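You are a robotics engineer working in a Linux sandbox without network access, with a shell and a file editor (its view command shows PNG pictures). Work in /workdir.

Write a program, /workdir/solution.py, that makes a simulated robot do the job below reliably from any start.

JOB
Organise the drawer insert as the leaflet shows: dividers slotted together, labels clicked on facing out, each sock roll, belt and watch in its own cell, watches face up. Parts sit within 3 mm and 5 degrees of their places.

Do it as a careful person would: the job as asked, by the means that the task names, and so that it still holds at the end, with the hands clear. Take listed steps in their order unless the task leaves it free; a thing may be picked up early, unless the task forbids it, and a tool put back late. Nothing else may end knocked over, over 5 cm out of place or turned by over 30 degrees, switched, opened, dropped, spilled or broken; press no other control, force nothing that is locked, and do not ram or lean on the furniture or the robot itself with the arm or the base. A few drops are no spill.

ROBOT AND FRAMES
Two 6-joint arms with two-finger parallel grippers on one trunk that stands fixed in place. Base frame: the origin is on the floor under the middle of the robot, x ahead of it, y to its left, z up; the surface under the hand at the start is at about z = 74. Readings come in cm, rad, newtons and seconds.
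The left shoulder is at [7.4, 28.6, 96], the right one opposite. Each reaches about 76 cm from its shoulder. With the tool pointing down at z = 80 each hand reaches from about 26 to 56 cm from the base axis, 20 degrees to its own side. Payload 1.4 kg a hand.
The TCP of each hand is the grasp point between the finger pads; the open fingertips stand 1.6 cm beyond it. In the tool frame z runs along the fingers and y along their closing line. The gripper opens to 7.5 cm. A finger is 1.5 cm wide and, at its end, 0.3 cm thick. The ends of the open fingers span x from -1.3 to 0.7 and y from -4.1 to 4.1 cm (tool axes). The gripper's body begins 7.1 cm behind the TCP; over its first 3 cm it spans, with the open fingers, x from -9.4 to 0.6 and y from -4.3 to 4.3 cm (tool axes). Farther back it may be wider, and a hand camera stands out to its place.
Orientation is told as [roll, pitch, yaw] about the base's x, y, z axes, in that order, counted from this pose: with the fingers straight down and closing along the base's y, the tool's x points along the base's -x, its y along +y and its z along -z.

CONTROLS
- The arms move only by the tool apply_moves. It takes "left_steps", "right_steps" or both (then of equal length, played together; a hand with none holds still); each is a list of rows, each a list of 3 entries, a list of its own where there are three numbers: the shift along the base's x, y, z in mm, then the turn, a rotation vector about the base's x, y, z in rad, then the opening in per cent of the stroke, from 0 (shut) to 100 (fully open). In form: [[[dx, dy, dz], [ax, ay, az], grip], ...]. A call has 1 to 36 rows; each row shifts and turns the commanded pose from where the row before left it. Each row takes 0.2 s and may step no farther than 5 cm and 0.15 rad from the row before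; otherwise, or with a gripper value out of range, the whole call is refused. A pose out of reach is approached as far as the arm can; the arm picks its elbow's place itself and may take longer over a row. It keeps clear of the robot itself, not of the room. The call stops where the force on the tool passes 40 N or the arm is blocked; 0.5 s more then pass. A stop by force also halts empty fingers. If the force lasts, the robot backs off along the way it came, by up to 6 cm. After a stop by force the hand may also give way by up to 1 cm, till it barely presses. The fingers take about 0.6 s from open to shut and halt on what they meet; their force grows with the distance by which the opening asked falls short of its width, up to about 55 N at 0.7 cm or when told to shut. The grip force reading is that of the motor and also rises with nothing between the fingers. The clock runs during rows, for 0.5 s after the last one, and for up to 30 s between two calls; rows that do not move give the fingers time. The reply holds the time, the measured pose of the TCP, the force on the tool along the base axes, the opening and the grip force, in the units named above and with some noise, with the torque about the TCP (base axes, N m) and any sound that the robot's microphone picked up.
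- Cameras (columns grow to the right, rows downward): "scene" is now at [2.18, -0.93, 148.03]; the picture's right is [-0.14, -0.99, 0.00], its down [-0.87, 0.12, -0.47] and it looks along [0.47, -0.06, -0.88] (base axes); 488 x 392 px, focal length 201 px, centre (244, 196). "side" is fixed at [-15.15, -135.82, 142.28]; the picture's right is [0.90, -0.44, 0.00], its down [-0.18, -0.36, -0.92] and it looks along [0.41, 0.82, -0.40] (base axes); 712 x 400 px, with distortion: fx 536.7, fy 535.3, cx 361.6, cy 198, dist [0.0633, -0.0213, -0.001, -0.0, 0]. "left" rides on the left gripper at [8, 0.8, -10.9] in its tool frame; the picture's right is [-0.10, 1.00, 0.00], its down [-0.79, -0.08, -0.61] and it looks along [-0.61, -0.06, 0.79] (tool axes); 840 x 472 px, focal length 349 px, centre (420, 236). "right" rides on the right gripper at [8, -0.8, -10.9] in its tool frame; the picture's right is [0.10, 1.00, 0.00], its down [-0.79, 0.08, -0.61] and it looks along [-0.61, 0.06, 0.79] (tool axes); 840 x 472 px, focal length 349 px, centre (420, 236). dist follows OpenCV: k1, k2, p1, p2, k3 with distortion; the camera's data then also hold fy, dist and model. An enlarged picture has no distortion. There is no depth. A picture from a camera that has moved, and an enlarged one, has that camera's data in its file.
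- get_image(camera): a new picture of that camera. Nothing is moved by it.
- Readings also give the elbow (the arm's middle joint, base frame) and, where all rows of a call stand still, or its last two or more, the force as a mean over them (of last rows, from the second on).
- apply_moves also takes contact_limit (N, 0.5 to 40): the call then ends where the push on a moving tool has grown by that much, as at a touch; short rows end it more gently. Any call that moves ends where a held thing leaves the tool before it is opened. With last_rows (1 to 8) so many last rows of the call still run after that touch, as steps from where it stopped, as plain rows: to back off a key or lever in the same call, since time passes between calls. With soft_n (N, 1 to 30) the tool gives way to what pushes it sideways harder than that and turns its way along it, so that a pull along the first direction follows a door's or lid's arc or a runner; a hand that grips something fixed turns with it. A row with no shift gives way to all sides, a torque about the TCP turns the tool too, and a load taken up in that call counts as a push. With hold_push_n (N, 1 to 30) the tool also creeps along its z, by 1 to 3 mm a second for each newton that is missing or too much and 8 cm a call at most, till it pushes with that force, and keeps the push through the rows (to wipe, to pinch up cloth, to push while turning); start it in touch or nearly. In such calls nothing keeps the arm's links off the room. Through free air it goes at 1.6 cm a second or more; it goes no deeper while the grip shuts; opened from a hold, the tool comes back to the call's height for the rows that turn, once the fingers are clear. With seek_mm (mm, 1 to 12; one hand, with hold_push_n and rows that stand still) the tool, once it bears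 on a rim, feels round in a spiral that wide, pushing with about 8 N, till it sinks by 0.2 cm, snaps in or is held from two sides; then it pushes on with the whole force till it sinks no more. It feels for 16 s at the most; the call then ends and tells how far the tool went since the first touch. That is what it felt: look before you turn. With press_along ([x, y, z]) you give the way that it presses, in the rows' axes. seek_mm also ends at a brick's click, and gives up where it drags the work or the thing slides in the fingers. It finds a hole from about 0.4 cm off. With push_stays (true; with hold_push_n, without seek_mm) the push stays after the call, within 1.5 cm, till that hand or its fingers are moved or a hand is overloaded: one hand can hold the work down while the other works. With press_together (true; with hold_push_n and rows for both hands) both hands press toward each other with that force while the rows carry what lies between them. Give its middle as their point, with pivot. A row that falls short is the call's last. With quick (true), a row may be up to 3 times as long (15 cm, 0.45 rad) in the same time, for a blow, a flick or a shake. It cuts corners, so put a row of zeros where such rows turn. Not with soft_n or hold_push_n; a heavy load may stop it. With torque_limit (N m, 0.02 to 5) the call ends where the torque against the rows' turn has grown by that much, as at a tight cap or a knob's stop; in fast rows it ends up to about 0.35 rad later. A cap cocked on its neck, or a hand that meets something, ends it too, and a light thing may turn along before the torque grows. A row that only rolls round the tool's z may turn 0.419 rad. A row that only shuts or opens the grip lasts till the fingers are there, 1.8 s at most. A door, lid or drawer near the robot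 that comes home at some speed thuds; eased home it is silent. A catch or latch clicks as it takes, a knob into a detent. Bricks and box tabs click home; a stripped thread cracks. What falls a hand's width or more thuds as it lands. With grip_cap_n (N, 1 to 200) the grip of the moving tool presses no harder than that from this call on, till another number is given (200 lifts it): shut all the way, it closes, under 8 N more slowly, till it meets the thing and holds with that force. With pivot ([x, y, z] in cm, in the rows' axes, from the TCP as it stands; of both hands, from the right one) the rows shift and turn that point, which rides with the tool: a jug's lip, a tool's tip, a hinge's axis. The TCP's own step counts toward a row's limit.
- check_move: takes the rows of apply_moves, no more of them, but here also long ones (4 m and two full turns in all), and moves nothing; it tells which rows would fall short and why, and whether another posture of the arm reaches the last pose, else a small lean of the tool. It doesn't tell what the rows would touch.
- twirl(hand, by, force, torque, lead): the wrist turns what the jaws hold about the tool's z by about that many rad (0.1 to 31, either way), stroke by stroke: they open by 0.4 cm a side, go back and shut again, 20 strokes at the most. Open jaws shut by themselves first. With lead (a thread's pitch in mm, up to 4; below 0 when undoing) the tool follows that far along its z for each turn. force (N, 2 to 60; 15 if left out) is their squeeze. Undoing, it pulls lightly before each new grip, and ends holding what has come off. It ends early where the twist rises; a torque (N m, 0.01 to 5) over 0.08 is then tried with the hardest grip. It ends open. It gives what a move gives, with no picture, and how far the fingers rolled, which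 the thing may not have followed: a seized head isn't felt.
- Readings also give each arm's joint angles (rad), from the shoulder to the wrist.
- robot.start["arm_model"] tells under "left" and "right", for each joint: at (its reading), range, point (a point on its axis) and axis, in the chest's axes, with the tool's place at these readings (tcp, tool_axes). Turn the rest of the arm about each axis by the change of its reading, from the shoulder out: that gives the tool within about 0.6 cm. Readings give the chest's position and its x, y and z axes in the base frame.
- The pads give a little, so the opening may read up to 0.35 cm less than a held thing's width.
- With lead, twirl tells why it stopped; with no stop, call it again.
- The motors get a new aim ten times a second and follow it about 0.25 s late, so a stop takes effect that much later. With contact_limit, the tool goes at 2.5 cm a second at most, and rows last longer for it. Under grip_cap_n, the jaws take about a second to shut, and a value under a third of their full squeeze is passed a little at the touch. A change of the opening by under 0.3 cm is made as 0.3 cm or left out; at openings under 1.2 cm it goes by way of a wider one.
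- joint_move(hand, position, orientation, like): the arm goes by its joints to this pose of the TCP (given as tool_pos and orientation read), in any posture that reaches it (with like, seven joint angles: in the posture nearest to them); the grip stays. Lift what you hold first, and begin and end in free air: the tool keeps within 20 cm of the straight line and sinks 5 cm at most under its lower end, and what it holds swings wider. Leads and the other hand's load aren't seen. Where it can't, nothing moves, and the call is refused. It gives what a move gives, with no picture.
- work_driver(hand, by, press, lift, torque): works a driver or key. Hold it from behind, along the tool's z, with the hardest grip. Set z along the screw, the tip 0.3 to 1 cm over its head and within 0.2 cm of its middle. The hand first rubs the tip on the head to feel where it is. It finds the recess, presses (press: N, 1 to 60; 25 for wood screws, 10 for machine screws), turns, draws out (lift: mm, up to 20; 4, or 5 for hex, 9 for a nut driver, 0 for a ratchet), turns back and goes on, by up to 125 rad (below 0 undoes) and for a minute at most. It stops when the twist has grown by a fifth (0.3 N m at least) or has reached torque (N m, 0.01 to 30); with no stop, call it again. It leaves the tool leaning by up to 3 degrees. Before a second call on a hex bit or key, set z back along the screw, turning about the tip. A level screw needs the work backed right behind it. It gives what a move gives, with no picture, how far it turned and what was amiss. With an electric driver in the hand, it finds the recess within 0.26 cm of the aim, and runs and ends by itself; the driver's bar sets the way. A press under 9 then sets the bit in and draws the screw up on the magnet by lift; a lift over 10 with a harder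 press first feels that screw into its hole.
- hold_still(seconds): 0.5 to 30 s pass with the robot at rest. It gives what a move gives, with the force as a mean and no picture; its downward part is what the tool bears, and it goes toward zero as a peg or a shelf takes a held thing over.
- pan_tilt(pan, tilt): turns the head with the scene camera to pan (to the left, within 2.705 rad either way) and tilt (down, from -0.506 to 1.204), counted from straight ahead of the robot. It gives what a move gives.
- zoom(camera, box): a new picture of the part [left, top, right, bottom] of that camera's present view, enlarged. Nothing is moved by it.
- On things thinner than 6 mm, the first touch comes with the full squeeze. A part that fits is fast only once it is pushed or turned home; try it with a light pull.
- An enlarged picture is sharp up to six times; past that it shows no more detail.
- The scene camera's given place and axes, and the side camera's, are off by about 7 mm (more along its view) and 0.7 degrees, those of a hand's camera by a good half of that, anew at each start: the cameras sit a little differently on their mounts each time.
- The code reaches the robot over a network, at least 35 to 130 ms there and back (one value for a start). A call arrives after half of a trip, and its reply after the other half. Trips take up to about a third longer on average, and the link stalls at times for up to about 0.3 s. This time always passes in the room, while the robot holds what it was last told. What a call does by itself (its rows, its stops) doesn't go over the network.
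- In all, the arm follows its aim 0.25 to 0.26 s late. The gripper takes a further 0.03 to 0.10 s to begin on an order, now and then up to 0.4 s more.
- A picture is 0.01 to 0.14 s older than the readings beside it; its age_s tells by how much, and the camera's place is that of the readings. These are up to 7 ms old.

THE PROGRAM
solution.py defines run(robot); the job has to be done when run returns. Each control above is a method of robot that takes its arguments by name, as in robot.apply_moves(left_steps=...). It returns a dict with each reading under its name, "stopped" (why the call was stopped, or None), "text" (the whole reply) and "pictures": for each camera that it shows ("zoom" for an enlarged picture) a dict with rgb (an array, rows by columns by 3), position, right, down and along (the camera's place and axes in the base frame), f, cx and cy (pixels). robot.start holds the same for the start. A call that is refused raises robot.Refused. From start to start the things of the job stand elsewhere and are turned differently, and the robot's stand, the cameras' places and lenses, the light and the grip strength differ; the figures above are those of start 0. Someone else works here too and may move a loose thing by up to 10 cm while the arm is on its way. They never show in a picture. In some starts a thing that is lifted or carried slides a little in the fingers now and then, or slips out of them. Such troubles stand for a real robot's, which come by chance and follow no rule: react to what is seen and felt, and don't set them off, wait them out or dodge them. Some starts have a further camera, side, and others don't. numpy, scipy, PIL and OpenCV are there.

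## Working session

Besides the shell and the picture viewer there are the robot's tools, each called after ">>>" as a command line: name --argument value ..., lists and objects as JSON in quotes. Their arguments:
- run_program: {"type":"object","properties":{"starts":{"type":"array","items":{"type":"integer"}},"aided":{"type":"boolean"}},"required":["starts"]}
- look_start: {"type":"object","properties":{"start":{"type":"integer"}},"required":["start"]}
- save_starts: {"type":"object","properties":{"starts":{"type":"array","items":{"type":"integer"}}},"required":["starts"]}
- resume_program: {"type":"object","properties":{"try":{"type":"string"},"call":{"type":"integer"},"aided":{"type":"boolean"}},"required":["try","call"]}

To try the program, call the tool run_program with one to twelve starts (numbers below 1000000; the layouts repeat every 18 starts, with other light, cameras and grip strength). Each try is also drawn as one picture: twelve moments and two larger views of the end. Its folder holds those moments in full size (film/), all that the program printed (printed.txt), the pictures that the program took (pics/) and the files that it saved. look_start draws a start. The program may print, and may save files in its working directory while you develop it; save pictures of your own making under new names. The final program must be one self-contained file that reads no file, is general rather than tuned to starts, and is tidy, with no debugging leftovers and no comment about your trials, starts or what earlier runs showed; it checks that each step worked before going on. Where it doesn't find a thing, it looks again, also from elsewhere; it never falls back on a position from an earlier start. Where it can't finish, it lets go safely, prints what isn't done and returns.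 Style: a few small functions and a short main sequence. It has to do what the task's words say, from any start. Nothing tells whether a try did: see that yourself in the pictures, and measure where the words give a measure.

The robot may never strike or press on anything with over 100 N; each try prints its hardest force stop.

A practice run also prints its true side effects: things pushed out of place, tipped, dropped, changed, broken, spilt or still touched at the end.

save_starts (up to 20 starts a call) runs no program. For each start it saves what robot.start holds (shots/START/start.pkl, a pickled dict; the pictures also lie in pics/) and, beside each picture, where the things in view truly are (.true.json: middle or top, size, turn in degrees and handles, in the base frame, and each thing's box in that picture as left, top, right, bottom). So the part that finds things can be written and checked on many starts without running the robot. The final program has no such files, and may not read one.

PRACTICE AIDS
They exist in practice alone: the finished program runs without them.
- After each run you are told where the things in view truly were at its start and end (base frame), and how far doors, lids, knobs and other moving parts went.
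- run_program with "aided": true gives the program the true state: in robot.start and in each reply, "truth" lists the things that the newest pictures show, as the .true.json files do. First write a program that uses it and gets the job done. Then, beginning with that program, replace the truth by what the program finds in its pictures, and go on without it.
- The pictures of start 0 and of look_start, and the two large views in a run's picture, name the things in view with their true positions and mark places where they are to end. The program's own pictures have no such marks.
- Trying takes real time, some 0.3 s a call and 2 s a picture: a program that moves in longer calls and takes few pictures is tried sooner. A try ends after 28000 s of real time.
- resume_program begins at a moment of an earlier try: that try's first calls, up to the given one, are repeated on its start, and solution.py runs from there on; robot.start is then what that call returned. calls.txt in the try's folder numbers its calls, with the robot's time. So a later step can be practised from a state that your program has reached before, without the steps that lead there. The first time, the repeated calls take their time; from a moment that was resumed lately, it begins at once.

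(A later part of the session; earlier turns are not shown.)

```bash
        check_hold(bench, arm)
        spot.way(arm, spot.put)
        part.T = spot.rest
    except Trouble as trouble:
        if not arm.held or tries == 1:
            raise
        print(f'{part.name}: {trouble}; trying again')
        arm.back_off(max(1.0, spot.put[2, 3] + part.hover - part.T[2, 3]))
        deliver(bench, arm, spot, tries - 1)


def recover(bench, arm, origin):
    """Frees a hand after a mishap; what it still holds goes back to where it came from."""
    for step in (lambda: arm.held and arm.back_off(),
                 lambda: arm.held and deliver(bench, arm, Spot(origin, origin, set_down), 1),
                 lambda: arm.let_go(), lambda: arm.astray and arm.back_off(2)):
        with contextlib.suppress(Trouble):
            step()


def bring(bench, part, mishaps=4):
    """Brings a part to its place, by way of stops where one grasp will not do. Tells if it is there."""
    for _ in range(mishaps + 8):
        arm = None
        try:
            if not part.known:
                part.locate(bench)
                part.known = True
            if part.done or not mishaps:
                break
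            origin = part.T
            arm, grasp, spot = plan_move(bench, part)
            log('MOVE', part.name, bench.robot.n, arm.side, grasp.width, 'from', part.T[:3, 3], describe(part.T @ grasp.T), 'to', spot.put[:3, 3], describe(spot.put @ grasp.T), spot.way.__name__, 't', arm.reply['time'])
            pick_up(bench, arm, part, grasp)
            deliver(bench, arm, spot)
            part.review(bench, arm)
        except Trouble as trouble:
            print(f'{part.name}: {trouble}')
            log('TROUBLE', bench.robot.n, part.name, trouble)
            part.known, mishaps = False, mishaps - 1
            for hand in bench.arms:
                if hand is arm or hand.astray:
                    recover(bench, hand, origin if arm else None)
            if mishaps < 0:
                break
    return part.done
E
cat > src/h_dividers.py <<'E'
# ---------------------------------------------------------------- dividers

def slot_divider(arm, place):
    """Dips one end under the rim, finds the wall with it, levels out and slides down the slots."""
    half = arm.held.shape.high[0, 0]
    ends = apply(arm.hold, [(-half, 0, -2), (half, 0, -2)])

    def pose(along, height, tilt=0.0):
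        corner = shift(half + along, 0, height - FLOOR_Z - 2) @ frame(ry(tilt))
        return place @ corner @ shift(-half, 0, 2) @ inv(arm.hold)

    tilt = 0.75 / half
    arm.settle(pose(-0.7, 7, tilt), 0.25, ends)
    arm.settle(pose(-0.7, 5.3, tilt), 0.2, ends)
    arm.slide(pose(0.4, 5.4, tilt), 0.4, False)
    arm.slide(pose(0.4, 5.4), 0.4, False)
    arm.settle(pose(0, 5.3), 0.13, ends)
    for height in (4.2, 3.2, 2.0, FLOOR_Z):
        arm.slide(pose(0, height), 0.4, False)
        if apply(arm.T, ends)[:, 2].max() > height + 0.45:
            log('  jam', height, apply(inv(place) @ arm.T, ends).ravel() + [half, 0, 2.8, -half, 0, 2.8])
            arm.relax()
            raise Trouble('it does not go down its slots')
    arm.bear(pose(0, FLOOR_Z), (0, 0, -8), arm.T[:3, 3])
    arm.relax()
    log('  slotted', apply(inv(place) @ arm.T, ends).ravel() + [half, 0, 2.8, -half, 0, 2.8])
    arm.let_go()


class Divider(Part):
    hover, slack = 7.0, 2.0

    def grasps(self):
        return [grasp_at((x, 0, 0.7), hand_pose(0, 0, lean * DEG)[:3, :3], 0.5, 0.4,
                         0.1 * abs(x) + 0.01 * abs(lean - 11))
                for lean in (0, 10, 17, 24, 30, 36)
                for x in ((-1.8, 1.8, -5.5) if self.shape is LONG else (0, -1.5, -6.5))]

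    def goals(self):
        return [Spot(self.place, self.place, slot_divider)]

    def measure(self, bench, views, slide):
        axes = self.T[:3, :3]
        return measure(self, views, bench.scenery(self), spread([0.1, 0.05, 0.1], [0.1, 0.4, 0.15], axes),
                       spread([slide, 0.02, 0.6], [0.1, 2, 0.1], axes), self.T[:3, 3])

    def locate(self, bench):
        views = bench.from_above(self.middle()) + bench.inspect(self.middle(), 2, 14)
        if self.measure(bench, views, 3) < 0.45:
            raise Trouble('it was not found')
        self.done = self.seated()

    def confirm(self, bench, arm):
        if self.measure(bench, [bench.look(arm)] + bench.watch(self.middle(), self.breadth), 1) < 0.4:
            raise Trouble('it is not where it was')

    def seated(self):
        return abs(apply(self.T, self.shape.corners) - apply(self.place, self.shape.corners)).max() < 0.3

    def review(self, bench, arm):
        share = self.measure(bench, [bench.look(arm)] + bench.watch(self.middle(), self.breadth), 0.02)
        self.done = share > 0.4 and self.seated()
        if not self.done:
            raise Trouble('it is not seated')
        self.T = self.place


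def make_dividers():
    places = [frame(rz(-90 * DEG), (x, 0, FLOOR_Z + 2)) for x in LONG_X]
    places += [shift(0, y, FLOOR_Z + 2) for y in SHORT_Y]
    names = 'back long', 'front long', 'right short', 'middle short', 'left short'
    return [Divider(name + ' divider', LONG if 'long' in name else SHORT, place, shift(2, y, 2))
            for name, place, y in zip(names, places, RACK_Y)]
E
cat > src/i_labels.py <<'E'
# ---------------------------------------------------------------- labels

def straddle(arm, place):
    """Lowers a label's long leg beside the wall, leans it on the wall and slides the label down."""
    tips = apply(arm.hold, box((-0.7,), (-2.2, 2.2), (-2,)))
    for x, z in ((-0.35, 2.3), (-0.35, 0.7)):
        arm.settle(place @ shift(x, 0, z) @ inv(arm.hold), 0.13, tips)
    for x, z in ((0.2, 0.7), (0.1, 0)):
        arm.slide(place @ shift(x, 0, z) @ inv(arm.hold), 0.3, False)
    log('  straddle', gap(place, arm.held.T)[:3], gap(place, arm.held.T)[3:] / DEG)
    if arm.held.T[2, 3] > place[2, 3] + 0.3:
        arm.slide(place @ shift(0.1, 0, -0.15) @ inv(arm.hold), 0.3, False)
    if arm.held.T[2, 3] > place[2, 3] + 0.3:
        raise Trouble('it does not go over the wall')


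def hang_label(arm, place):
    straddle(arm, place)
    arm.let_go()


def click_label(arm, place):
    """Presses a label onto the wall, harder and harder, till it is heard to snap home."""
    label, arm.heard = arm.held, ''
    straddle(arm, shift(z=0.7) @ place)
    for force in (5, 11, 17, 23, 29):
        arm.bear(place @ inv(arm.hold), (0, 0, -force), place[:3, 3])
        log('  press', force, gap(place, arm.held.T)[:3], gap(place, arm.held.T)[3:] / DEG, arm.reply[arm.side + '_wrist_force'], arm.heard)
        label.done = 'snap' in arm.heard or 'click' in arm.heard
        if label.done:
            break
    arm.relax()
    if not label.done:
        raise Trouble('it does not click on')
    arm.let_go()


class Label(Part):
    def grasps(self):
        """From all round it: by its ends, by its legs, and from its web to its short leg."""
        grasps = []
        for angle, flip in itertools.product(np.arange(48) * 7.5 * DEG, (0, np.pi)):
            R = ry(angle) @ rz(flip)
            grasps.append(grasp_at((0, 0, 0.2 if R[2, 2] < 0.2 else -0.4), R, 0.4, 4.4))
            for y in (0, -1.1, 1.1):
                if abs(R[2, 2]) > 0.7:
                    grasps.append(grasp_at((0, y, -0.3), rz(90 * DEG) @ R, 0.4, 1.68, 0.3 * abs(y)))
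                if R[2, 2] < -0.7:
                    grasps.append(grasp_at((0.4, y, -0.3), ry(90 * DEG) @ rz(90 * DEG) @ R, 0.6, 1.6,
                                           0.7 + 0.3 * abs(y)))
        return grasps

    def goals(self):
        return [Spot(self.place, self.place, click_label)]

    def stops(self, bench):
        """It can hang on the insert's left wall, or be laid or tipped over on the empty rack."""
        stops = [Spot(shift(z=0.7) @ T, T, hang_label)
                 for T in (frame(rz(90 * DEG), (x, 15.5, RIM_Z)) for x in (-8.3, 0, 8.3))]
        others = [t for t in bench.things(self) if t is not bench.kit]
        middle = max([(2, 28, 1), (2, 23, 1), (2, 33, 1)],
                     key=lambda p: min(t.distance([p], 5)[0] for t in others))
        for yaw, (turn, tilt) in itertools.product(np.arange(8) * 45, ((90, 0), (90, 25), (180, 0), (180, 30))):
            poses = [frame(rz(yaw * DEG) @ ry(-angle * DEG), middle) for angle in (turn + tilt, turn)]
            put, rest = [shift(z=-apply(T, self.shape.corners)[:, 2].min()) @ T for T in poses]
            stops.append(Spot(shift(z=0.05) @ put, rest, set_down))
        return stops

    def leads(self, bench):
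        """Places where it may be: where it was, then where its colour shows in ever more views."""
        if self.T is not None:
            yield self.middle()
        surveys = [lambda: bench.from_above((2, 36, 1), (0, 0, 3))]
        places = [(-11, 38, 1), (2, 40, 1), (15, 39, 1), (0, 26, 1), (-6, 0, 3), (8, 0, 3), (-15, 12, 1), (-15, -12, 1)]
        if self.T is not None:
            places.sort(key=lambda p: norm(p - self.middle()))
        tried = []
        for survey in surveys + [functools.partial(bench.inspect, p, 1, 14) for p in places]:
            blobs = [blob for view in survey() for blob in label_blobs(view, self.name)]
            log('  leads', self.name, [(round(b[0]), b[1][:2].round()) for b in blobs])
            for _, point, _ in sorted(blobs, key=lambda blob: -blob[0])[:2]:
                if -19 < point[0] < 25 and -16 < point[1] < 56 and all(norm(point - p) > 2 for p in tried):
                    tried.append(point)
                    yield point

    def locate(self, bench):
        for point in self.leads(bench):
            views = bench.inspect(point, 3)
            T, share = fit_label(views, self.name, point, bench.scenery(self), self.T)
            for v in views: keep(None, self.name, v, [Thing(self.shape, T, self.name)] if share else [])
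            log('  located', self.name, round(share, 2), share and (T[:3, 3], T[:3, 0], T[:3, 2]))
            if share > 0.5:
                self.T = T
                return
        raise Trouble('it was not found')

    def confirm(self, bench, arm):
        trial, view = Thing(self.shape, self.T, self.name), bench.look(arm)
        share = fit([view], [trial], bench.scenery(self), spread(0.08, 1.5))[0]
        log('  confirm', round(share, 2), gap(self.T, trial.T)[:3], gap(self.T, trial.T)[3:] / DEG); keep(None, 'confirm', view, [trial])
        if share < 0.45:
            raise Trouble('it is not where it was')
        self.T = trial.T

    def review(self, bench, arm):
        self.known = self.done


def make_labels():
    return [Label(name, shape, shift(-12.5, y, RIM_Z)) for name, (shape, y) in LABELS.items()]
E
cat > src/j_items.py <<'E'
# ---------------------------------------------------------------- socks, belts and watches

class Item(Part):
    squeeze, hover, slack = 20, 6.5, 1.1

    def turns(self):
        """The yaws in which it looks the same."""
        return np.arange(0, 360, 15 if 'belt' in self.name else 180) * DEG

    def grasps(self):
        size = np.ptp(self.shape.corners, axis=0)
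        height = {'sock': 2.6, 'belt': 2.1, 'watch': 2.2}[self.name.split()[1]]
        return [grasp_at((0, 0, height), hand_pose(0, yaw + across, lean * DEG)[:3, :3], 0.7,
                         size[0 if across else 1], 0.0 if across else 0.3)
                for yaw in self.turns() for across in (0, 90 * DEG)[len(self.turns()) > 2:]
                for lean in (-25, -12, 0, 10, 20, 28, 35, 41)]

    def spots(self, place, turns, drop=0.1):
        return [Spot(shift(z=drop) @ T, T, set_down) for T in (place @ frame(rz(yaw)) for yaw in turns)]

    def goals(self):
        return self.spots(self.place, self.turns())

    def stops(self, bench):
        """It can wait in an empty cell near the middle, or on a free part of the mat."""
        turns, others = np.arange(4) * 90 * DEG, [t for t in bench.things(self) if t is not bench.kit]
        cells = [item.place for item in bench.items if item is not self and not item.done
                 and abs(item.place[1, 3]) < 5 and item.place[0, 3] < 5]
        spots = np.insert(mesh(np.arange(-10, 13, 2), np.arange(-38, -21, 2)), 2, 2, axis=1)
        room = np.min([t.distance(spots, 5) for t in others], 0) - 0.02 * spots[:, 0]
        mat = [shift(*spots[room.argmax(), :2])] if room.max() > 4 else []
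        return [spot for place in cells + mat for spot in self.spots(place, turns)]

    def refine(self, bench, views, reach):
        """Measures it near where it is thought to be, by its colours and then by its edges."""
        T, score = refine_item(views, self.name, self.T[:2, 3], reach)
        trial = Thing(self.shape, min((T @ frame(rz(yaw)) for yaw in self.turns()),
                                      key=lambda U: norm(gap(U, self.T)[3:])), self.name)
        rocking = len(set(ground(apply(T, 0.6 * self.shape.corners)))) > 1
        doubt = spread([0.15, 0.15, 0.3], [7, 7, 4]) if rocking else spread([0.15, 0.15, 0.03], [0.5, 0.5, 4])
        rough = trial.T
        share = fit(views, [trial], bench.scenery(self), doubt, trial.middle())[0]
        log('  refine', self.name, round(score, 1), round(share, 2), gap(self.T, rough)[[0, 1, 5]] * [1, 1, 57], gap(self.T, trial.T) * [1, 1, 1, 57, 57, 57], 'at', trial.T[:3, 3])
        for v in views: keep(None, 'refine', v, [trial])
        if score < 0:
            raise Trouble('it is not where it was')
        self.T = trial.T

    def locate(self, bench):
        survey_items(bench, [item for item in bench.items if not item.known])
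        if not self.known:
            raise Trouble('it was not found')
        self.done = self.in_cell()

    def confirm(self, bench, arm):
        self.refine(bench, [bench.balance(bench.look(arm))], 0.6)

    def in_cell(self):
        return abs(gap(self.T, self.place)[:2]).max() < 1.4

    def review(self, bench, arm):
        self.confirm(bench, arm)
        self.done = self.in_cell()


def survey_items(bench, items):
    """Looks for these items from the head and from a hand above the table's right part."""
    views = bench.from_above((2, -35, 2), (0, 0, 2))
    for point in ((-8, -26, 3), (-8, -44, 3), (5, -44, 3), (15, -44, 3), (15, -24, 3), (5, -26, 3)):
        views += bench.inspect(point, 1, 14)
    for v in views: keep(None, 'items', v)
    xy = mesh(np.arange(-17, 23, 1.25), np.arange(-55, 13, 1.25))
    xy = xy[(xy[:, 1] < -18) | (xy[:, 0] > 15) & (xy[:, 1] < -10)]
    xy = np.vstack([xy] + [item.place[:2, 3] for item in bench.items if items != bench.items])
    for item in bench.items:
        if item not in items:
            xy = xy[norm(xy - item.T[:2, 3]) > 4]
    found, bench.unseen = find_items(views, [item.name for item in items], xy), []
    for item in items:
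        item.T, score = found.get(item.name, (None, -9))
        log('  found', item.name, round(score, 1), item.T is not None and (item.T[:3, 3], round(np.arctan2(item.T[1, 0], item.T[0, 0]) / DEG)))
        item.known = score > -0.5


def make_items():
    return [Item(name, shape, shift(*cell, FLOOR_Z)) for name, (shape, cell) in ITEMS.items()]
E
cat > src/z_main.py <<'E'
# ---------------------------------------------------------------- the job

def prepare(bench):
    for arm in bench.arms:
        bench.park(arm)
    bench.find_kit()
    bench.calibrate(bench.right)
    bench.park(bench.right)
    bench.calibrate(bench.left)


def do_step(bench, parts):
    """One step of the leaflet; a part that gives trouble is tried again after the others."""
    for part in parts + parts:
        if not part.done:
            bring(bench, part)
            checkpoint(bench, part.name.replace(' ', '_'))
    if not all(part.done for part in parts):
        raise Trouble('a step could not be finished')


def run(robot):
    dividers, labels, items = make_dividers(), make_labels(), make_items()
    bench = Bench(robot, dividers, labels, items)
    try:
        prepare(bench)
        for parts in (dividers[:2], dividers[2:], labels, items[:6], items[6:]):
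            do_step(bench, parts)
    except (Trouble, robot.Refused) as trouble:
        print(f'Stopping: {trouble}')
    for arm in bench.arms:
        with contextlib.suppress(Trouble, robot.Refused):
            bench.park(arm)
    missing = [part.name for part in dividers + labels + items if not part.done]
    print('Not done: ' + ', '.join(missing) if missing else 'The drawer insert is organised.')
E
python - <<'E'
p='/workdir/src/a_head.py'; s=open(p).read(); s=s.replace("import functools\n","import contextlib\nimport functools\n"); open(p,'w').write(s)
p='/workdir/src/c_vision2.py'; s=open(p).read()
i=s.index("def label_blobs")
s=s[:i]+'''def label_blobs(view, name):
    """The patches of a label's colour that may be it: each one's area, place and pixels."""
    a, b = view.tones[..., 1], view.tones[..., 2]
    mask = {'pink label': (a + b > 0.25) & (a > 0.12) & (a < 1.0) & (b < 0.55) & (b > -0.03),
            'green label': (a + b < -0.3) & (a < -0.04) & (b < 0.3 * a),
            'yellow label': (b < -0.27 - 1.2 * a) & (b < -0.3) & (a > -0.08)}[name]
    mask = cv2.medianBlur(mask.astype(np.uint8), 3)
    count, index, stats, _ = cv2.connectedComponentsWithStats(cv2.dilate(mask, np.ones((3, 3))))
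    blobs = []
    for k in 1 + np.argsort(-stats[1:, cv2.CC_STAT_AREA])[:8]:
        uv = np.argwhere((index == k) & (mask > 0))[:, ::-1].astype(float)
        depth = np.median(sample(view.known, uv / 4)[:, 3]) - 1
        blobs.append((len(uv) * (depth / view.f) ** 2, view.T[:3, 3] + depth * view.ray(uv.mean(0)), uv))
    return [blob for blob in blobs if 1.5 < blob[0] < 28]


def fit_label(views, name, point, others, likely):
    """The pose of the label near a point, from its outlines in these views; and how well it fits."""
    ways = rounded(1, 1, 2, 24)
    shape, seen = LABELS[name][0], []
    for view in views:
        near = 4 * view.f / norm(point - view.T[:3, 3])
        blobs = [uv for *_, uv in label_blobs(view, name) if norm(uv.mean(0) - view.pixel(point)) < near]
        if blobs:
            seen.append((view, (np.vstack(blobs) @ ways.T).max(0) + 0.5))
    if len(seen) < 2:
        return None, 0.0
    corners = shape.corners[ConvexHull(shape.corners).vertices]

    def misses(x, T):
        points = apply(nudge(T, x), corners)
        over = np.concatenate([(view.pixel(points) @ ways.T).max(0) - far for view, far in seen])
        return np.where(over > 0, 0.6 * over, over)

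    guesses = []
    for R in Rotation.create_group('O').as_matrix():
        best = least_squares(misses, np.zeros(6), loss='soft_l1', max_nfev=20, args=[frame(R, point)])
        T = nudge(frame(R, point), best.x)
        if all(norm(gap(T, other)[3:]) > 0.3 for _, other, _ in guesses):
            guesses.append((best.cost, T, spread(0.08, 2)))
    guesses, results = sorted(guesses, key=lambda g: g[0])[:3], []
    if likely is not None:
        guesses.append((0.5 * guesses[0][0], likely, spread(0.2, 3)))
    for cost, T, doubt in guesses:
        label = Thing(shape, T)
        share = fit([view for view, _ in seen], [label], others, doubt)[0]
        results.append((share - 0.1 * np.log(cost + 10), share, label.T))
    log('   fit_label', [(round(float(a), 2), round(float(b), 2)) for a, b, _ in results])
    _, share, T = max(results, key=lambda r: r[0])
    return T, share
'''
open(p,'w').write(s)
E
cat > dev/trace.py <<'E'


# ---- dev only
import pickle, time, traceback, io
np.set_printoptions(precision=2, suppress=True, linewidth=170)
LOGF = open('log.txt', 'w')
def log(*a): print(*a, file=LOGF, flush=True)
_print = print
def print(*a): _print(*a); log('PRINT', SPY[0].n, *a)
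def describe(T):
    R = T[:3, :3]; return '[yaw %.0f lean %.0f]' % (np.arctan2(-R[0, 1], R[1, 1]) / DEG, np.sign(-R[2, 0]) * np.arccos(min(1, -R[2, 2])) / DEG)
SPY = []
class Spy:
    def __init__(s, robot): s._r, s.start, s.Refused, s.n, s.calls = robot, robot.start, robot.Refused, 0, []; SPY.append(s)
    def __getattr__(s, name):
        f = getattr(s._r, name)
        def g(**kw):
            r = f(**kw); s.n += 1
            extra = [str(v)[:200] for k, v in r.items() if ('reach' in k or k in ('stopped', 'heard')) and v]
            if extra: log('#', s.n, name, extra)
            s.calls.append((s.n, name, kw, {k: v for k, v in r.items() if k != 'pictures'}))
            return r
        return g
VIEWS = []
def keep(b, tag, view, things=None):
    if not hasattr(view, 'jpg'): view.jpg = cv2.imencode('.jpg', view.image.clip(0, 255).astype(np.uint8), [1, 90])[1]
    VIEWS.append((SPY[0].n, tag, view.T.copy(), view.f, view.centre, view.jpg, [(t.name, t.T.copy()) for t in (things or [])],
                  [(t.T.copy(), [c for c, _ in t.shape.solids]) for t in view.cover]))
_look = Bench.look
def look(s, arm, *a, **k):
    T = arm.T; t = time.process_time(); v = _look(s, arm, *a, **k)
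    log('look', s.robot.n, arm.side, 'share %.2f' % v.share, 'at', arm.T[:3, 3], 'moved', gap(T, arm.T)[:3], gap(T, arm.T)[3:] / DEG, 't %.1f' % (time.process_time() - t))
    keep(s, 'look', v, s.things(s.kit, UNSEEN)); return v
Bench.look = look
class _P(pickle.Pickler):
    def persistent_id(s, o):
        if isinstance(o, Spy): return ('R',)
        if isinstance(o, type) and globals().get(o.__name__) is o: return ('G', o.__name__)
        if isinstance(o, (Shape, Thing)):
            for k, v in globals().items():
                if v is o and k.isupper(): return ('G', k)
                if isinstance(v, dict) and k.isupper():
                    for kk, vv in v.items():
                        if vv[0] is o: return ('D', k, kk)
        if isinstance(o, np.ndarray) and o.size > 100000: return ('N',)
def checkpoint(b, name):
    for a in b.arms: a.reply = {k: v for k, v in a.reply.items() if k != 'pictures'}
    f = io.BytesIO(); _P(f).dump(b)
    open('ck_%d_%s.pkl' % (b.robot.n, name), 'wb').write(f.getvalue()); log('checkpoint', name, b.robot.n); dump(b.robot)
def restore(robot, path):
    class U(pickle.Unpickler):
        def persistent_load(s, p): return robot if p[0] == 'R' else None if p[0] == 'N' else globals()[p[1]] if p[0] == 'G' else globals()[p[1]][p[2]][0]
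    robot.n = int(path.split('/')[-1].split('_')[1])
    return U(open(path, 'rb')).load()
def dump(spy): pickle.dump(spy.calls, open('calls.pkl', 'wb')); pickle.dump(VIEWS, open('views.pkl', 'wb'))
def traced(body):
    def run(robot):
        spy = Spy(robot)
        try: body(spy)
        except Exception: _print(traceback.format_exc()[-1000:]); log(traceback.format_exc())
        dump(spy)
    return run
E
echo 'run = traced(run)' > dev/x6.py; dev/build.sh dev/x6.py; python -m pyflakes solution.py 2>&1 | head
python - <<'E'
p='/workdir/dev/mock.py'; s=open(p).read()
s=s[:s.index('PLACES=')]+'''def mock(lay,seated=True):
    class R: start=pickle.load(open('shots/0/start.pkl','rb'))
    b=Bench(R,make_dividers(),make_labels(),make_items()); base=inv(shift(*LAY[lay],74.8)); b.limits=[BEYOND,Thing(PLATFORM,base)]
    for a in b.arms: a.calibration.foot=base@FEET[a.side]; a.update(a.reply)
    if seated:
        for d in b.dividers: d.T=d.place
    return b
def desc(T):
    R=T[:3,:3]; return 'yaw %.0f lean %.0f'%(np.arctan2(-R[0,1],R[1,1])/DEG,np.sign(-R[2,0])*np.arccos(min(1,-R[2,2]))/DEG)
def chain_plan(b,P):
    out=[]; t=time.time()
    for _ in range(6):
        try: arm,g,spot=plan_move(b,P)
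        except Trouble: out.append('FAIL'); break
        out.append('%s w%.1f [%s e%.1f/%.1f] -> %s(%.0f,%.0f)[%s e%.1f/%.1f]'%(arm.side[0],g.width,desc(P.T@g.T),reach_ease(arm,P.T@g.T),space_ease(P.T@g.T,g.width+P.slack,b.things(P)),spot.way.__name__[:4],*spot.put[:2,3],desc(spot.put@g.T),reach_ease(arm,spot.put@g.T),space_ease(spot.put@g.T,g.width+.5,b.things(P)))); P.T=spot.rest
        if norm(gap(P.T,P.place)[:3])<0.1: P.done=True; break
    return '%.0fs '%(time.time()-t)+' | '.join(out)
'''
open(p,'w').write(s)
p='/workdir/dev/ck.py'; s=open(p).read()
s=s.replace("return None if p[0]=='R' else","return None if p[0] in 'RN' else").replace("globals()[p[1]][p[2]]","globals()[p[1]][p[2]][0]"); open(p,'w').write(s)
p='/workdir/dev/lib.py'; s=open(p).read()
s=s.replace("for n,tag,T,f,c,jpg,things in","for n,tag,T,f,c,jpg,things,*cov in").replace("out.append(v)","v.cover=[Thing(cshape(sol),U) for U,sol in cov[0]] if cov else []; out.append(v)")
s+='''
_CS={}
def cshape(sol):
    k=np.vstack(sol).tobytes()
    if k not in _CS: _CS[k]=Shape([(c,BLACK) for c in sol],50)
    return _CS[k]
def shape_of(n): return LABELS[n][0] if n in LABELS else ITEMS[n][0] if n in ITEMS else LONG if 'long' in n else SHORT
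def things_of(v): return [Thing(shape_of(n),T,n) for n,T in v.things]
def log(*a): pass
def keep(*a): pass
'''
open(p,'w').write(s)
E
cat > dev/m10.py <<'E'
__name__='x'; exec(open('/workdir/dev/s4.py').read()); exec(open('/workdir/dev/mock.py').read())
for lay in map(int,sys.argv[1:]):
    b=mock(lay,False); print('LAYOUT',lay)
    for d in b.dividers: print(' ',d.name,chain_plan(b,d))
    for l in b.labels: l.T=l.place
    b.unseen=[]
    for it,t in zip(b.items,true_items(lay)): it.T=t.T
    for it in b.items[:10]: print(' ',it.name,it.T[:2,3].round(),chain_plan(b,it),flush=True)
E
python dev/m10.py 0 15
```

```text
python3.13: No module named pyflakes
LAYOUT 0
  back long divider 0s l w0.4 [yaw -0 lean 10 e1.0/1.0] -> slot(4,0)[yaw -90 lean 10 e1.0/1.0]
  front long divider 0s l w0.4 [yaw -0 lean 10 e1.0/1.0] -> slot(-4,0)[yaw -90 lean 10 e1.0/1.0]
  right short divider 0s l w0.4 [yaw -0 lean 17 e1.0/1.0] -> slot(0,-8)[yaw -0 lean 17 e1.0/1.0]
  middle short divider 0s l w0.4 [yaw -0 lean 10 e1.0/1.0] -> slot(0,0)[yaw -0 lean 10 e1.0/1.0]
  left short divider 0s l w0.4 [yaw -0 lean 10 e1.0/1.0] -> slot(0,8)[yaw -0 lean 10 e1.0/1.0]
  white sock [  6. -22.] 0s r w4.8 [yaw 84 lean 20 e1.0/1.0] -> set_(8,11)[yaw 90 lean 20 e1.0/0.3]
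  grey sock [-11. -31.] 0s r w4.8 [yaw -90 lean 10 e0.7/1.0] -> set_(0,11)[yaw 90 lean 10 e1.0/0.9]
  black sock [  6. -40.] 0s r w4.8 [yaw -84 lean 0 e1.0/1.0] -> set_(-8,11)[yaw 90 lean 0 e0.9/0.6]
  pink sock [ -2. -22.] 0s r w4.8 [yaw 84 lean 10 e1.0/1.0] -> set_(8,4)[yaw 90 lean 10 e1.0/0.6]
  teal sock [ 15. -27.] 0s r w4.8 [yaw -53 lean 20 e1.0/1.0] -> set_(0,4)[yaw 90 lean 20 e1.0/0.9]
  red sock [ -2. -42.] 1s r w4.8 [yaw -98 lean 0 e1.0/1.0] -> set_(0,-4)[yaw 90 lean 0 e1.0/1.0] | l w4.8 [yaw -90 lean 10 e1.0/0.3] -> set_(-8,4)[yaw -90 lean 10 e1.0/0.6]
  black belt [ 15. -40.] 3s FAIL
  brown belt [-11. -22.] 1s r w5.3 [yaw -100 lean 0 e0.4/1.0] -> set_(0,-4)[yaw 90 lean 0 e1.0/0.3]
  cream belt [ -2. -31.] 1s FAIL
  gold watch [ 18. -50.] 0s r w4.4 [yaw -21 lean 20 e1.0/1.0] -> set_(8,-11)[yaw 90 lean 20 e1.0/0.4]
LAYOUT 15
  back long divider 0s l w0.4 [yaw -0 lean 24 e1.0/1.0] -> slot(4,0)[yaw -90 lean 24 e0.7/1.0]
  front long divider 0s l w0.4 [yaw -0 lean 10 e1.0/1.0] -> slot(-4,0)[yaw -90 lean 10 e1.0/1.0]
  right short divider 0s l w0.4 [yaw -0 lean 24 e1.0/1.0] -> slot(0,-8)[yaw -0 lean 24 e1.0/1.0]
  middle short divider 0s l w0.4 [yaw -0 lean 17 e1.0/1.0] -> slot(0,0)[yaw -0 lean 17 e1.0/1.0]
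  left short divider 0s l w0.4 [yaw -0 lean 10 e1.0/1.0] -> slot(0,8)[yaw -0 lean 10 e1.0/1.0]
  white sock [  6. -22.] 0s FAIL
  grey sock [-11. -31.] 0s r w4.8 [yaw 90 lean 28 e1.0/1.0] -> set_(0,-4)[yaw 90 lean 28 e0.8/0.8] | l w4.8 [yaw -90 lean 20 e0.9/0.2] -> set_(0,11)[yaw -90 lean 20 e1.0/0.9]
  black sock [  6. -40.] 1s r w5.3 [yaw 6 lean 20 e1.0/1.0] -> set_(-10,-38)[yaw -90 lean 20 e1.0/1.0] | r w4.8 [yaw -0 lean 41 e0.9/1.0] -> set_(0,4)[yaw 90 lean 41 e0.6/0.6] | l w4.8 [yaw -90 lean 10 e0.8/0.3] -> set_(-8,11)[yaw 90 lean 10 e0.0/0.6]
  pink sock [ -2. -22.] 0s FAIL
  teal sock [ 14. -34.] 0s r w5.3 [yaw 2 lean 28 e0.6/1.0] -> set_(-10,-38)[yaw -90 lean 28 e1.0/1.0] | r w4.8 [yaw -0 lean 41 e0.9/1.0] -> set_(0,4)[yaw 90 lean 41 e0.6/0.6]
  red sock [ -2. -40.] 0s FAIL
  black belt [ 16. -43.] 2s FAIL
  brown belt [-11. -24.] 3s FAIL
  cream belt [ -2. -31.] 3s FAIL
  gold watch [ 18. -16.] 0s FAIL
```

```bash
cd /workdir; wc -l src/*; cat src/a_head.py src/b_models.py
```

```text
  134 src/a_head.py
  136 src/b_models.py
  193 src/c_vision.py
  154 src/c_vision2.py
  122 src/d_arm.py
  171 src/e_motion.py
  184 src/f_bench.py
  187 src/g_carry.py
   73 src/h_dividers.py
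  110 src/i_labels.py
   86 src/j_items.py
   35 src/z_main.py
 1585 total
"""Organises the drawer insert: dividers, labels, socks, belts and watches, as its leaflet shows.

Lengths are in cm. The world frame has its origin in the middle of the insert's underside, x toward
the insert's back wall, y to the left and z up. Things are modelled as unions of convex solids and
found by fitting these models to pictures; the same fits calibrate both arms while they work.
"""
import contextlib
import functools
import itertools
from collections import namedtuple

import cv2
import numpy as np
from scipy.optimize import least_squares, linear_sum_assignment
from scipy.spatial import ConvexHull
from scipy.spatial.transform import Rotation

DEG = np.pi / 180
RNG = np.random.default_rng(0)


class Trouble(Exception):
    """A step did not work out."""


# ---------------------------------------------------------------- geometry

def rx(a):
    c, s = np.cos(a), np.sin(a)
    return np.array([[1, 0, 0], [0, c, -s], [0, s, c]])


def ry(a):
    c, s = np.cos(a), np.sin(a)
    return np.array([[c, 0, s], [0, 1, 0], [-s, 0, c]])


def rz(a):
    c, s = np.cos(a), np.sin(a)
    return np.array([[c, -s, 0], [s, c, 0], [0, 0, 1]])


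def frame(R=np.eye(3), p=(0, 0, 0)):
    T = np.eye(4)
    T[:3, :3], T[:3, 3] = R, p
    return T


def shift(x=0.0, y=0.0, z=0.0):
    return frame(p=(x, y, z))


def inv(T):
    return frame(T[:3, :3].T, -T[:3, :3].T @ T[:3, 3])


def apply(T, points):
    return np.asarray(points, float) @ T[:3, :3].T + T[:3, 3]


def nudge(T, x, centre=None):
    """T shifted by x[:3] and turned by the rotation vector x[3:] about a centre (or its origin)."""
    centre = T[:3, 3] if centre is None else centre
    R = cv2.Rodrigues(np.array(x[3:], float))[0]
    return frame(R @ T[:3, :3], R @ (T[:3, 3] - centre) + centre + x[:3])


def gap(A, B):
    """The shift and the turn that nudge A onto B."""
    return np.r_[B[:3, 3] - A[:3, 3], Rotation.from_matrix(B[:3, :3] @ A[:3, :3].T).as_rotvec()]


def norm(v):
    return np.linalg.norm(v, axis=-1)


def spread(shifts, turns, axes=np.eye(3)):
    """The uncertainty of a pose, from standard deviations (cm, degrees) along the given axes."""
    return np.kron(np.eye(2), axes) * np.r_[np.ones(3) * shifts, np.ones(3) * turns * DEG]


def box(xs, ys, zs):
    return np.array(list(itertools.product(xs, ys, zs)), float)


def prism(outline, span, axis):
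    """The corners of a flat outline drawn out along one axis."""
    return np.vstack([np.insert(np.array(outline, float), axis, s, axis=1) for s in span])


class Shape:
    """A union of convex solids, each given as (corners, rough colour)."""

    def __init__(self, solids, step=0.4):
        self.solids, faces, points, dirs, sharp = solids, [], [], [], []
        for corners, _ in solids:
            hull = ConvexHull(corners)
            faces.append(np.unique(hull.equations.round(5) + 0.0, axis=0))
            for i, k in itertools.product(range(hull.nsimplex), range(3)):
                j = hull.neighbors[i, k]
                flatness = hull.equations[i, :3] @ hull.equations[j, :3]
                if i < j and flatness < 0.999:
                    a, b = corners[np.delete(hull.simplices[i], k)]
                    n = int(np.ceil(norm(b - a) / step))
                    points.append(a + np.outer((np.arange(n) + 0.5) / n, b - a))
                    dirs.append(np.tile((b - a) / norm(b - a), (n, 1)))
                    sharp += [flatness < 0.55] * n
        self.faces = [f.astype(np.float32) for f in faces]
        self.points, self.dirs, self.sharp = np.vstack(points), np.vstack(dirs), np.array(sharp)
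        self.low = np.array([c.min(0) for c, _ in solids])
        self.high = np.array([c.max(0) for c, _ in solids])
        self.corners = np.vstack([c for c, _ in solids])


class Thing:
    """A shape at a pose in the world."""

    def __init__(self, shape, T=np.eye(4), name=''):
        self.shape, self.T, self.name = shape, T, name

    def middle(self):
        return apply(self.T, (self.shape.low.min(0) + self.shape.high.max(0)) / 2)

    def distance(self, points, cap=2.0):
        """How far each point lies outside this thing (below 0: inside), up to cap."""
        local = apply(inv(self.T), points)
        d = np.full(len(local), cap)
        near = (self.shape.low < local.max(0) + cap) & (self.shape.high > local.min(0) - cap)
        for k in np.flatnonzero(near.all(1)):
            faces = self.shape.faces[k]
            d = np.minimum(d, (faces[:, :3] @ local.T + faces[:, 3:]).max(0))
        return d


# ---------------------------------------------------------------- the things of the job

TABLE_Z, FLOOR_Z, RIM_Z = -0.8, 0.8, 6.0
WHITE, FELT, MAT, WOOD = (242, 248, 254), (165, 165, 163), (64, 73, 89), (138, 111, 79)
BEECH, WALNUT, SHADE, BLACK = (200, 168, 122), (115, 72, 50), (90, 90, 90), (0, 0, 0)
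CUSHION = (195, 186, 174)
RACK_Y, LONG_X, SHORT_Y = (20.5, 24.3, 28.1, 31.9, 35.7), (4, -4), (-7.5, 0, 7.5)


def finger(side):
    """One finger, with its inner face at y = 0: a thin blade and the wedge behind it."""
    tip = box((-0.72, 0.46), (0, 0.29 * side), (1.52,))
    waist = box((-2.93, 0.54), (0.02 * side, 0.74 * side), (-1.22,))
    root = box((-5.9, 0.54), (0.06 * side, 2.46 * side), (-5.3,))
    return Shape([(np.vstack([tip, waist]), BLACK), (np.vstack([waist, root]), BLACK)], 0.25)


FINGERS = finger(-1), finger(1)
WRIST_PARTS = Shape([(box((-8, -0.8), (-3.6, 3.6), (-21, -8.8)), BLACK),
                     (box((-0.8, 9.8), (-2.1, 2.1), (-12.8, -9.8)), BLACK)], 0.8)
GUARD = Shape([(box((-17, 15), (-13, 13), (-30, 9)), BLACK)], 3)      # room left around an idle hand
BACKDROP = Shape([(box((-9, 3), (-9, 9), (1.6, 1.61)), WHITE)], 50)


@functools.lru_cache(None)
def palm(half):
    return Shape([(np.vstack([box((-6.2, 1.1), (-half, half), (-5.0,)),
                              box((-9.4, 1.1), (-half, half), (-6.4, -8.8))]), BLACK)], 0.8)


def hand_parts(T, width):
    """Both fingers and the palm, which the fingers' carriers widen as they open."""
    return [Thing(FINGERS[0], T @ shift(y=-width / 2)), Thing(FINGERS[1], T @ shift(y=width / 2)),
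            Thing(palm(max(4.4, round(width) / 2 + 2.6)), T)]


def insert_solids():
    solids = [(box((-12.5, 12.5), (-15.5, 15.5), (0, FLOOR_Z)), FELT)]
    for s in (-1, 1):
        solids += [(box((12 * s, 13 * s), (-16, 16), (0, RIM_Z)), WHITE),
                   (box((-13, 13), (15 * s, 16 * s), (0, RIM_Z)), WHITE)]
        for half, deep, top, colour in ((0.65, 0.6, 4.4, WHITE), (0.24, 0.61, 4.0, SHADE)):
            solids += [(box((12 * s, (12 - deep) * s), (y - half, y + half), (1, top)), colour)
                       for y in SHORT_Y]
            solids += [(box((x - half, x + half), (15 * s, (15 - deep) * s), (1, top)), colour)
                       for x in LONG_X]
    return solids


def rack_solids():
    """The mat with the blocks that hold the dividers and the stands for the labels."""
    solids = [(box((-17.5, 24), (-56, 56), (TABLE_Z - 0.01, TABLE_Z)), WOOD),
              (box((-15.05, 19), (-44.05, 44.05), (TABLE_Z, -0.01)), BEECH),
              (box((-14.72, 18.67), (-43.72, 43.72), (-0.1, 0)), MAT)]
    solids += [(box((x - 0.45, x + 0.45), (38.9, 43.5), (0, 2.4)), BEECH) for x in (-8, 2, 12)]
    for y, s, t in itertools.product(RACK_Y, (-1, 1), (-1, 1)):
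        x = 2 + s * (11 if y < 26 else 8.5)
        solids.append((box((x - 0.78, x + 0.78), (y + 0.3 * t, y + 0.87 * t), (0, 1.4)), BEECH))
    return solids


KIT = Shape(insert_solids() + rack_solids())


def divider_shape(half, notches, up, colour):
    """A divider along x: a bar, and the teeth between the notches on its upper or lower side."""
    cuts = np.r_[-half, np.ravel([(x - 0.25, x + 0.25) for x in notches]), half].reshape(-1, 2)
    return Shape([(box((-half, half), (-0.2, 0.2), (0, -2 * up)), colour)]
                 + [(box(xs, (-0.2, 0.2), (0, 2 * up)), colour) for xs in cuts])


LONG = divider_shape(14.95, SHORT_Y, 1, WALNUT)
SHORT = divider_shape(11.95, sorted(LONG_X), -1, BEECH)
BEYOND = Thing(Shape([(box((24, 60), (-70, 70), (TABLE_Z, 9)), BLACK),
                      (box((28, 60), (-70, 0), (TABLE_Z, 35)), BLACK)], 3))
UNSEEN = Thing(Shape([(box((-17, 22), (-52, -17), (0, 4.8)), BLACK)], 3))   # where the items lie about
PLATFORM = Shape([(box((-30, 15.3), (-47, 47), (78, 85.4)), (42, 43, 46))], 1.5)


def label_shape(colour):
    """A label as it sits on the front wall: the web on top, the long leg with the text outside."""
    legs = [[(0.84 * s, 0), (0.54 * s, 0), (0.54 * s, 0.45 - h), (0.74 * s, -h), (0.84 * s, -h)]
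            for s, h in ((-1, 2.0), (1, 1.1))]
    return Shape([(box((-0.84, 0.84), (-2.2, 2.2), (0, 0.5)), colour)]
                 + [(prism(leg, (-2.2, 2.2), 1), colour) for leg in legs], 0.2)


def rounded(a, b, power, count=16):
    """The outline of an oval with these half axes, the squarer the higher the power."""
    t = (np.arange(count) + 0.5) * 2 * np.pi / count
    r = (abs(np.cos(t)) ** power + abs(np.sin(t)) ** power) ** (-1 / power)
    return np.c_[a * r * np.cos(t), b * r * np.sin(t)]


def disc(radius, zs):
    return prism(rounded(radius, radius, 2), zs, 2)


def pillow(section, height, ends):
    """A body along y, made of a section scaled by k at y and at -y for each (k, y) in ends."""
    return np.vstack([prism(section * k + (0, height), (-y, y), 1) for k, y in ends])


def sock_shape(colour):
    """A sock roll on the ground, with its axis along y."""
    return Shape([(pillow(rounded(2.42, 2.38, 3.1), 2.4, ((1, 2.4), (0.88, 2.66))), colour)], 0.5)


def belt_shape(top, side):
    return Shape([(disc(2.69, (0, 2.95)), side), (disc(2.69, (2.95, 3)), top),
                  (disc(0.62, (2.9, 3.01)), np.multiply(side, 0.3))], 0.5)


def watch_shape(colour):
    """A watch on its cushion, with the strap along x."""
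    section = rounded(2.12, 1.9, 3.5, 12)
    return Shape([(pillow(section, 1.9, ((1, 2.0), (0.68, 2.6))), CUSHION),
                  (pillow(section, 2.0, ((1.04, 0.48),)), colour),
                  (disc(1.78, (3.85, 4.43)), colour), (disc(1.43, (4.3, 4.45)), WHITE)], 0.5)


LABELS = {'pink label': (label_shape((225, 138, 170)), 7.5),
          'green label': (label_shape((86, 150, 106)), -3.75),
          'yellow label': (label_shape((228, 200, 80)), -11.25)}
ITEMS = {'white sock': (sock_shape((285, 290, 297)), (8.1, 11.35)),
         'grey sock': (sock_shape((180, 186, 194)), (0, 11.35)),
         'black sock': (sock_shape((29, 30, 32)), (-8.1, 11.35)),
         'pink sock': (sock_shape((275, 57, 175)), (8.1, 3.75)),
         'teal sock': (sock_shape((75, 172, 159)), (0, 3.75)),
         'red sock': (sock_shape((126, 32, 43)), (-8.1, 3.75)),
         'black belt': (belt_shape((46, 46, 45), (24, 23, 22)), (8.1, -3.75)),
         'brown belt': (belt_shape((138, 92, 70), (85, 50, 34)), (0, -3.75)),
         'cream belt': (belt_shape((265, 258, 232), (170, 160, 142)), (-8.1, -3.75)),
         'gold watch': (watch_shape((175, 140, 62)), (8.1, -11.35)),
         'blue watch': (watch_shape((70, 112, 190)), (0, -11.35)),
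         'red watch': (watch_shape((175, 68, 66)), (-8.1, -11.35))}
```

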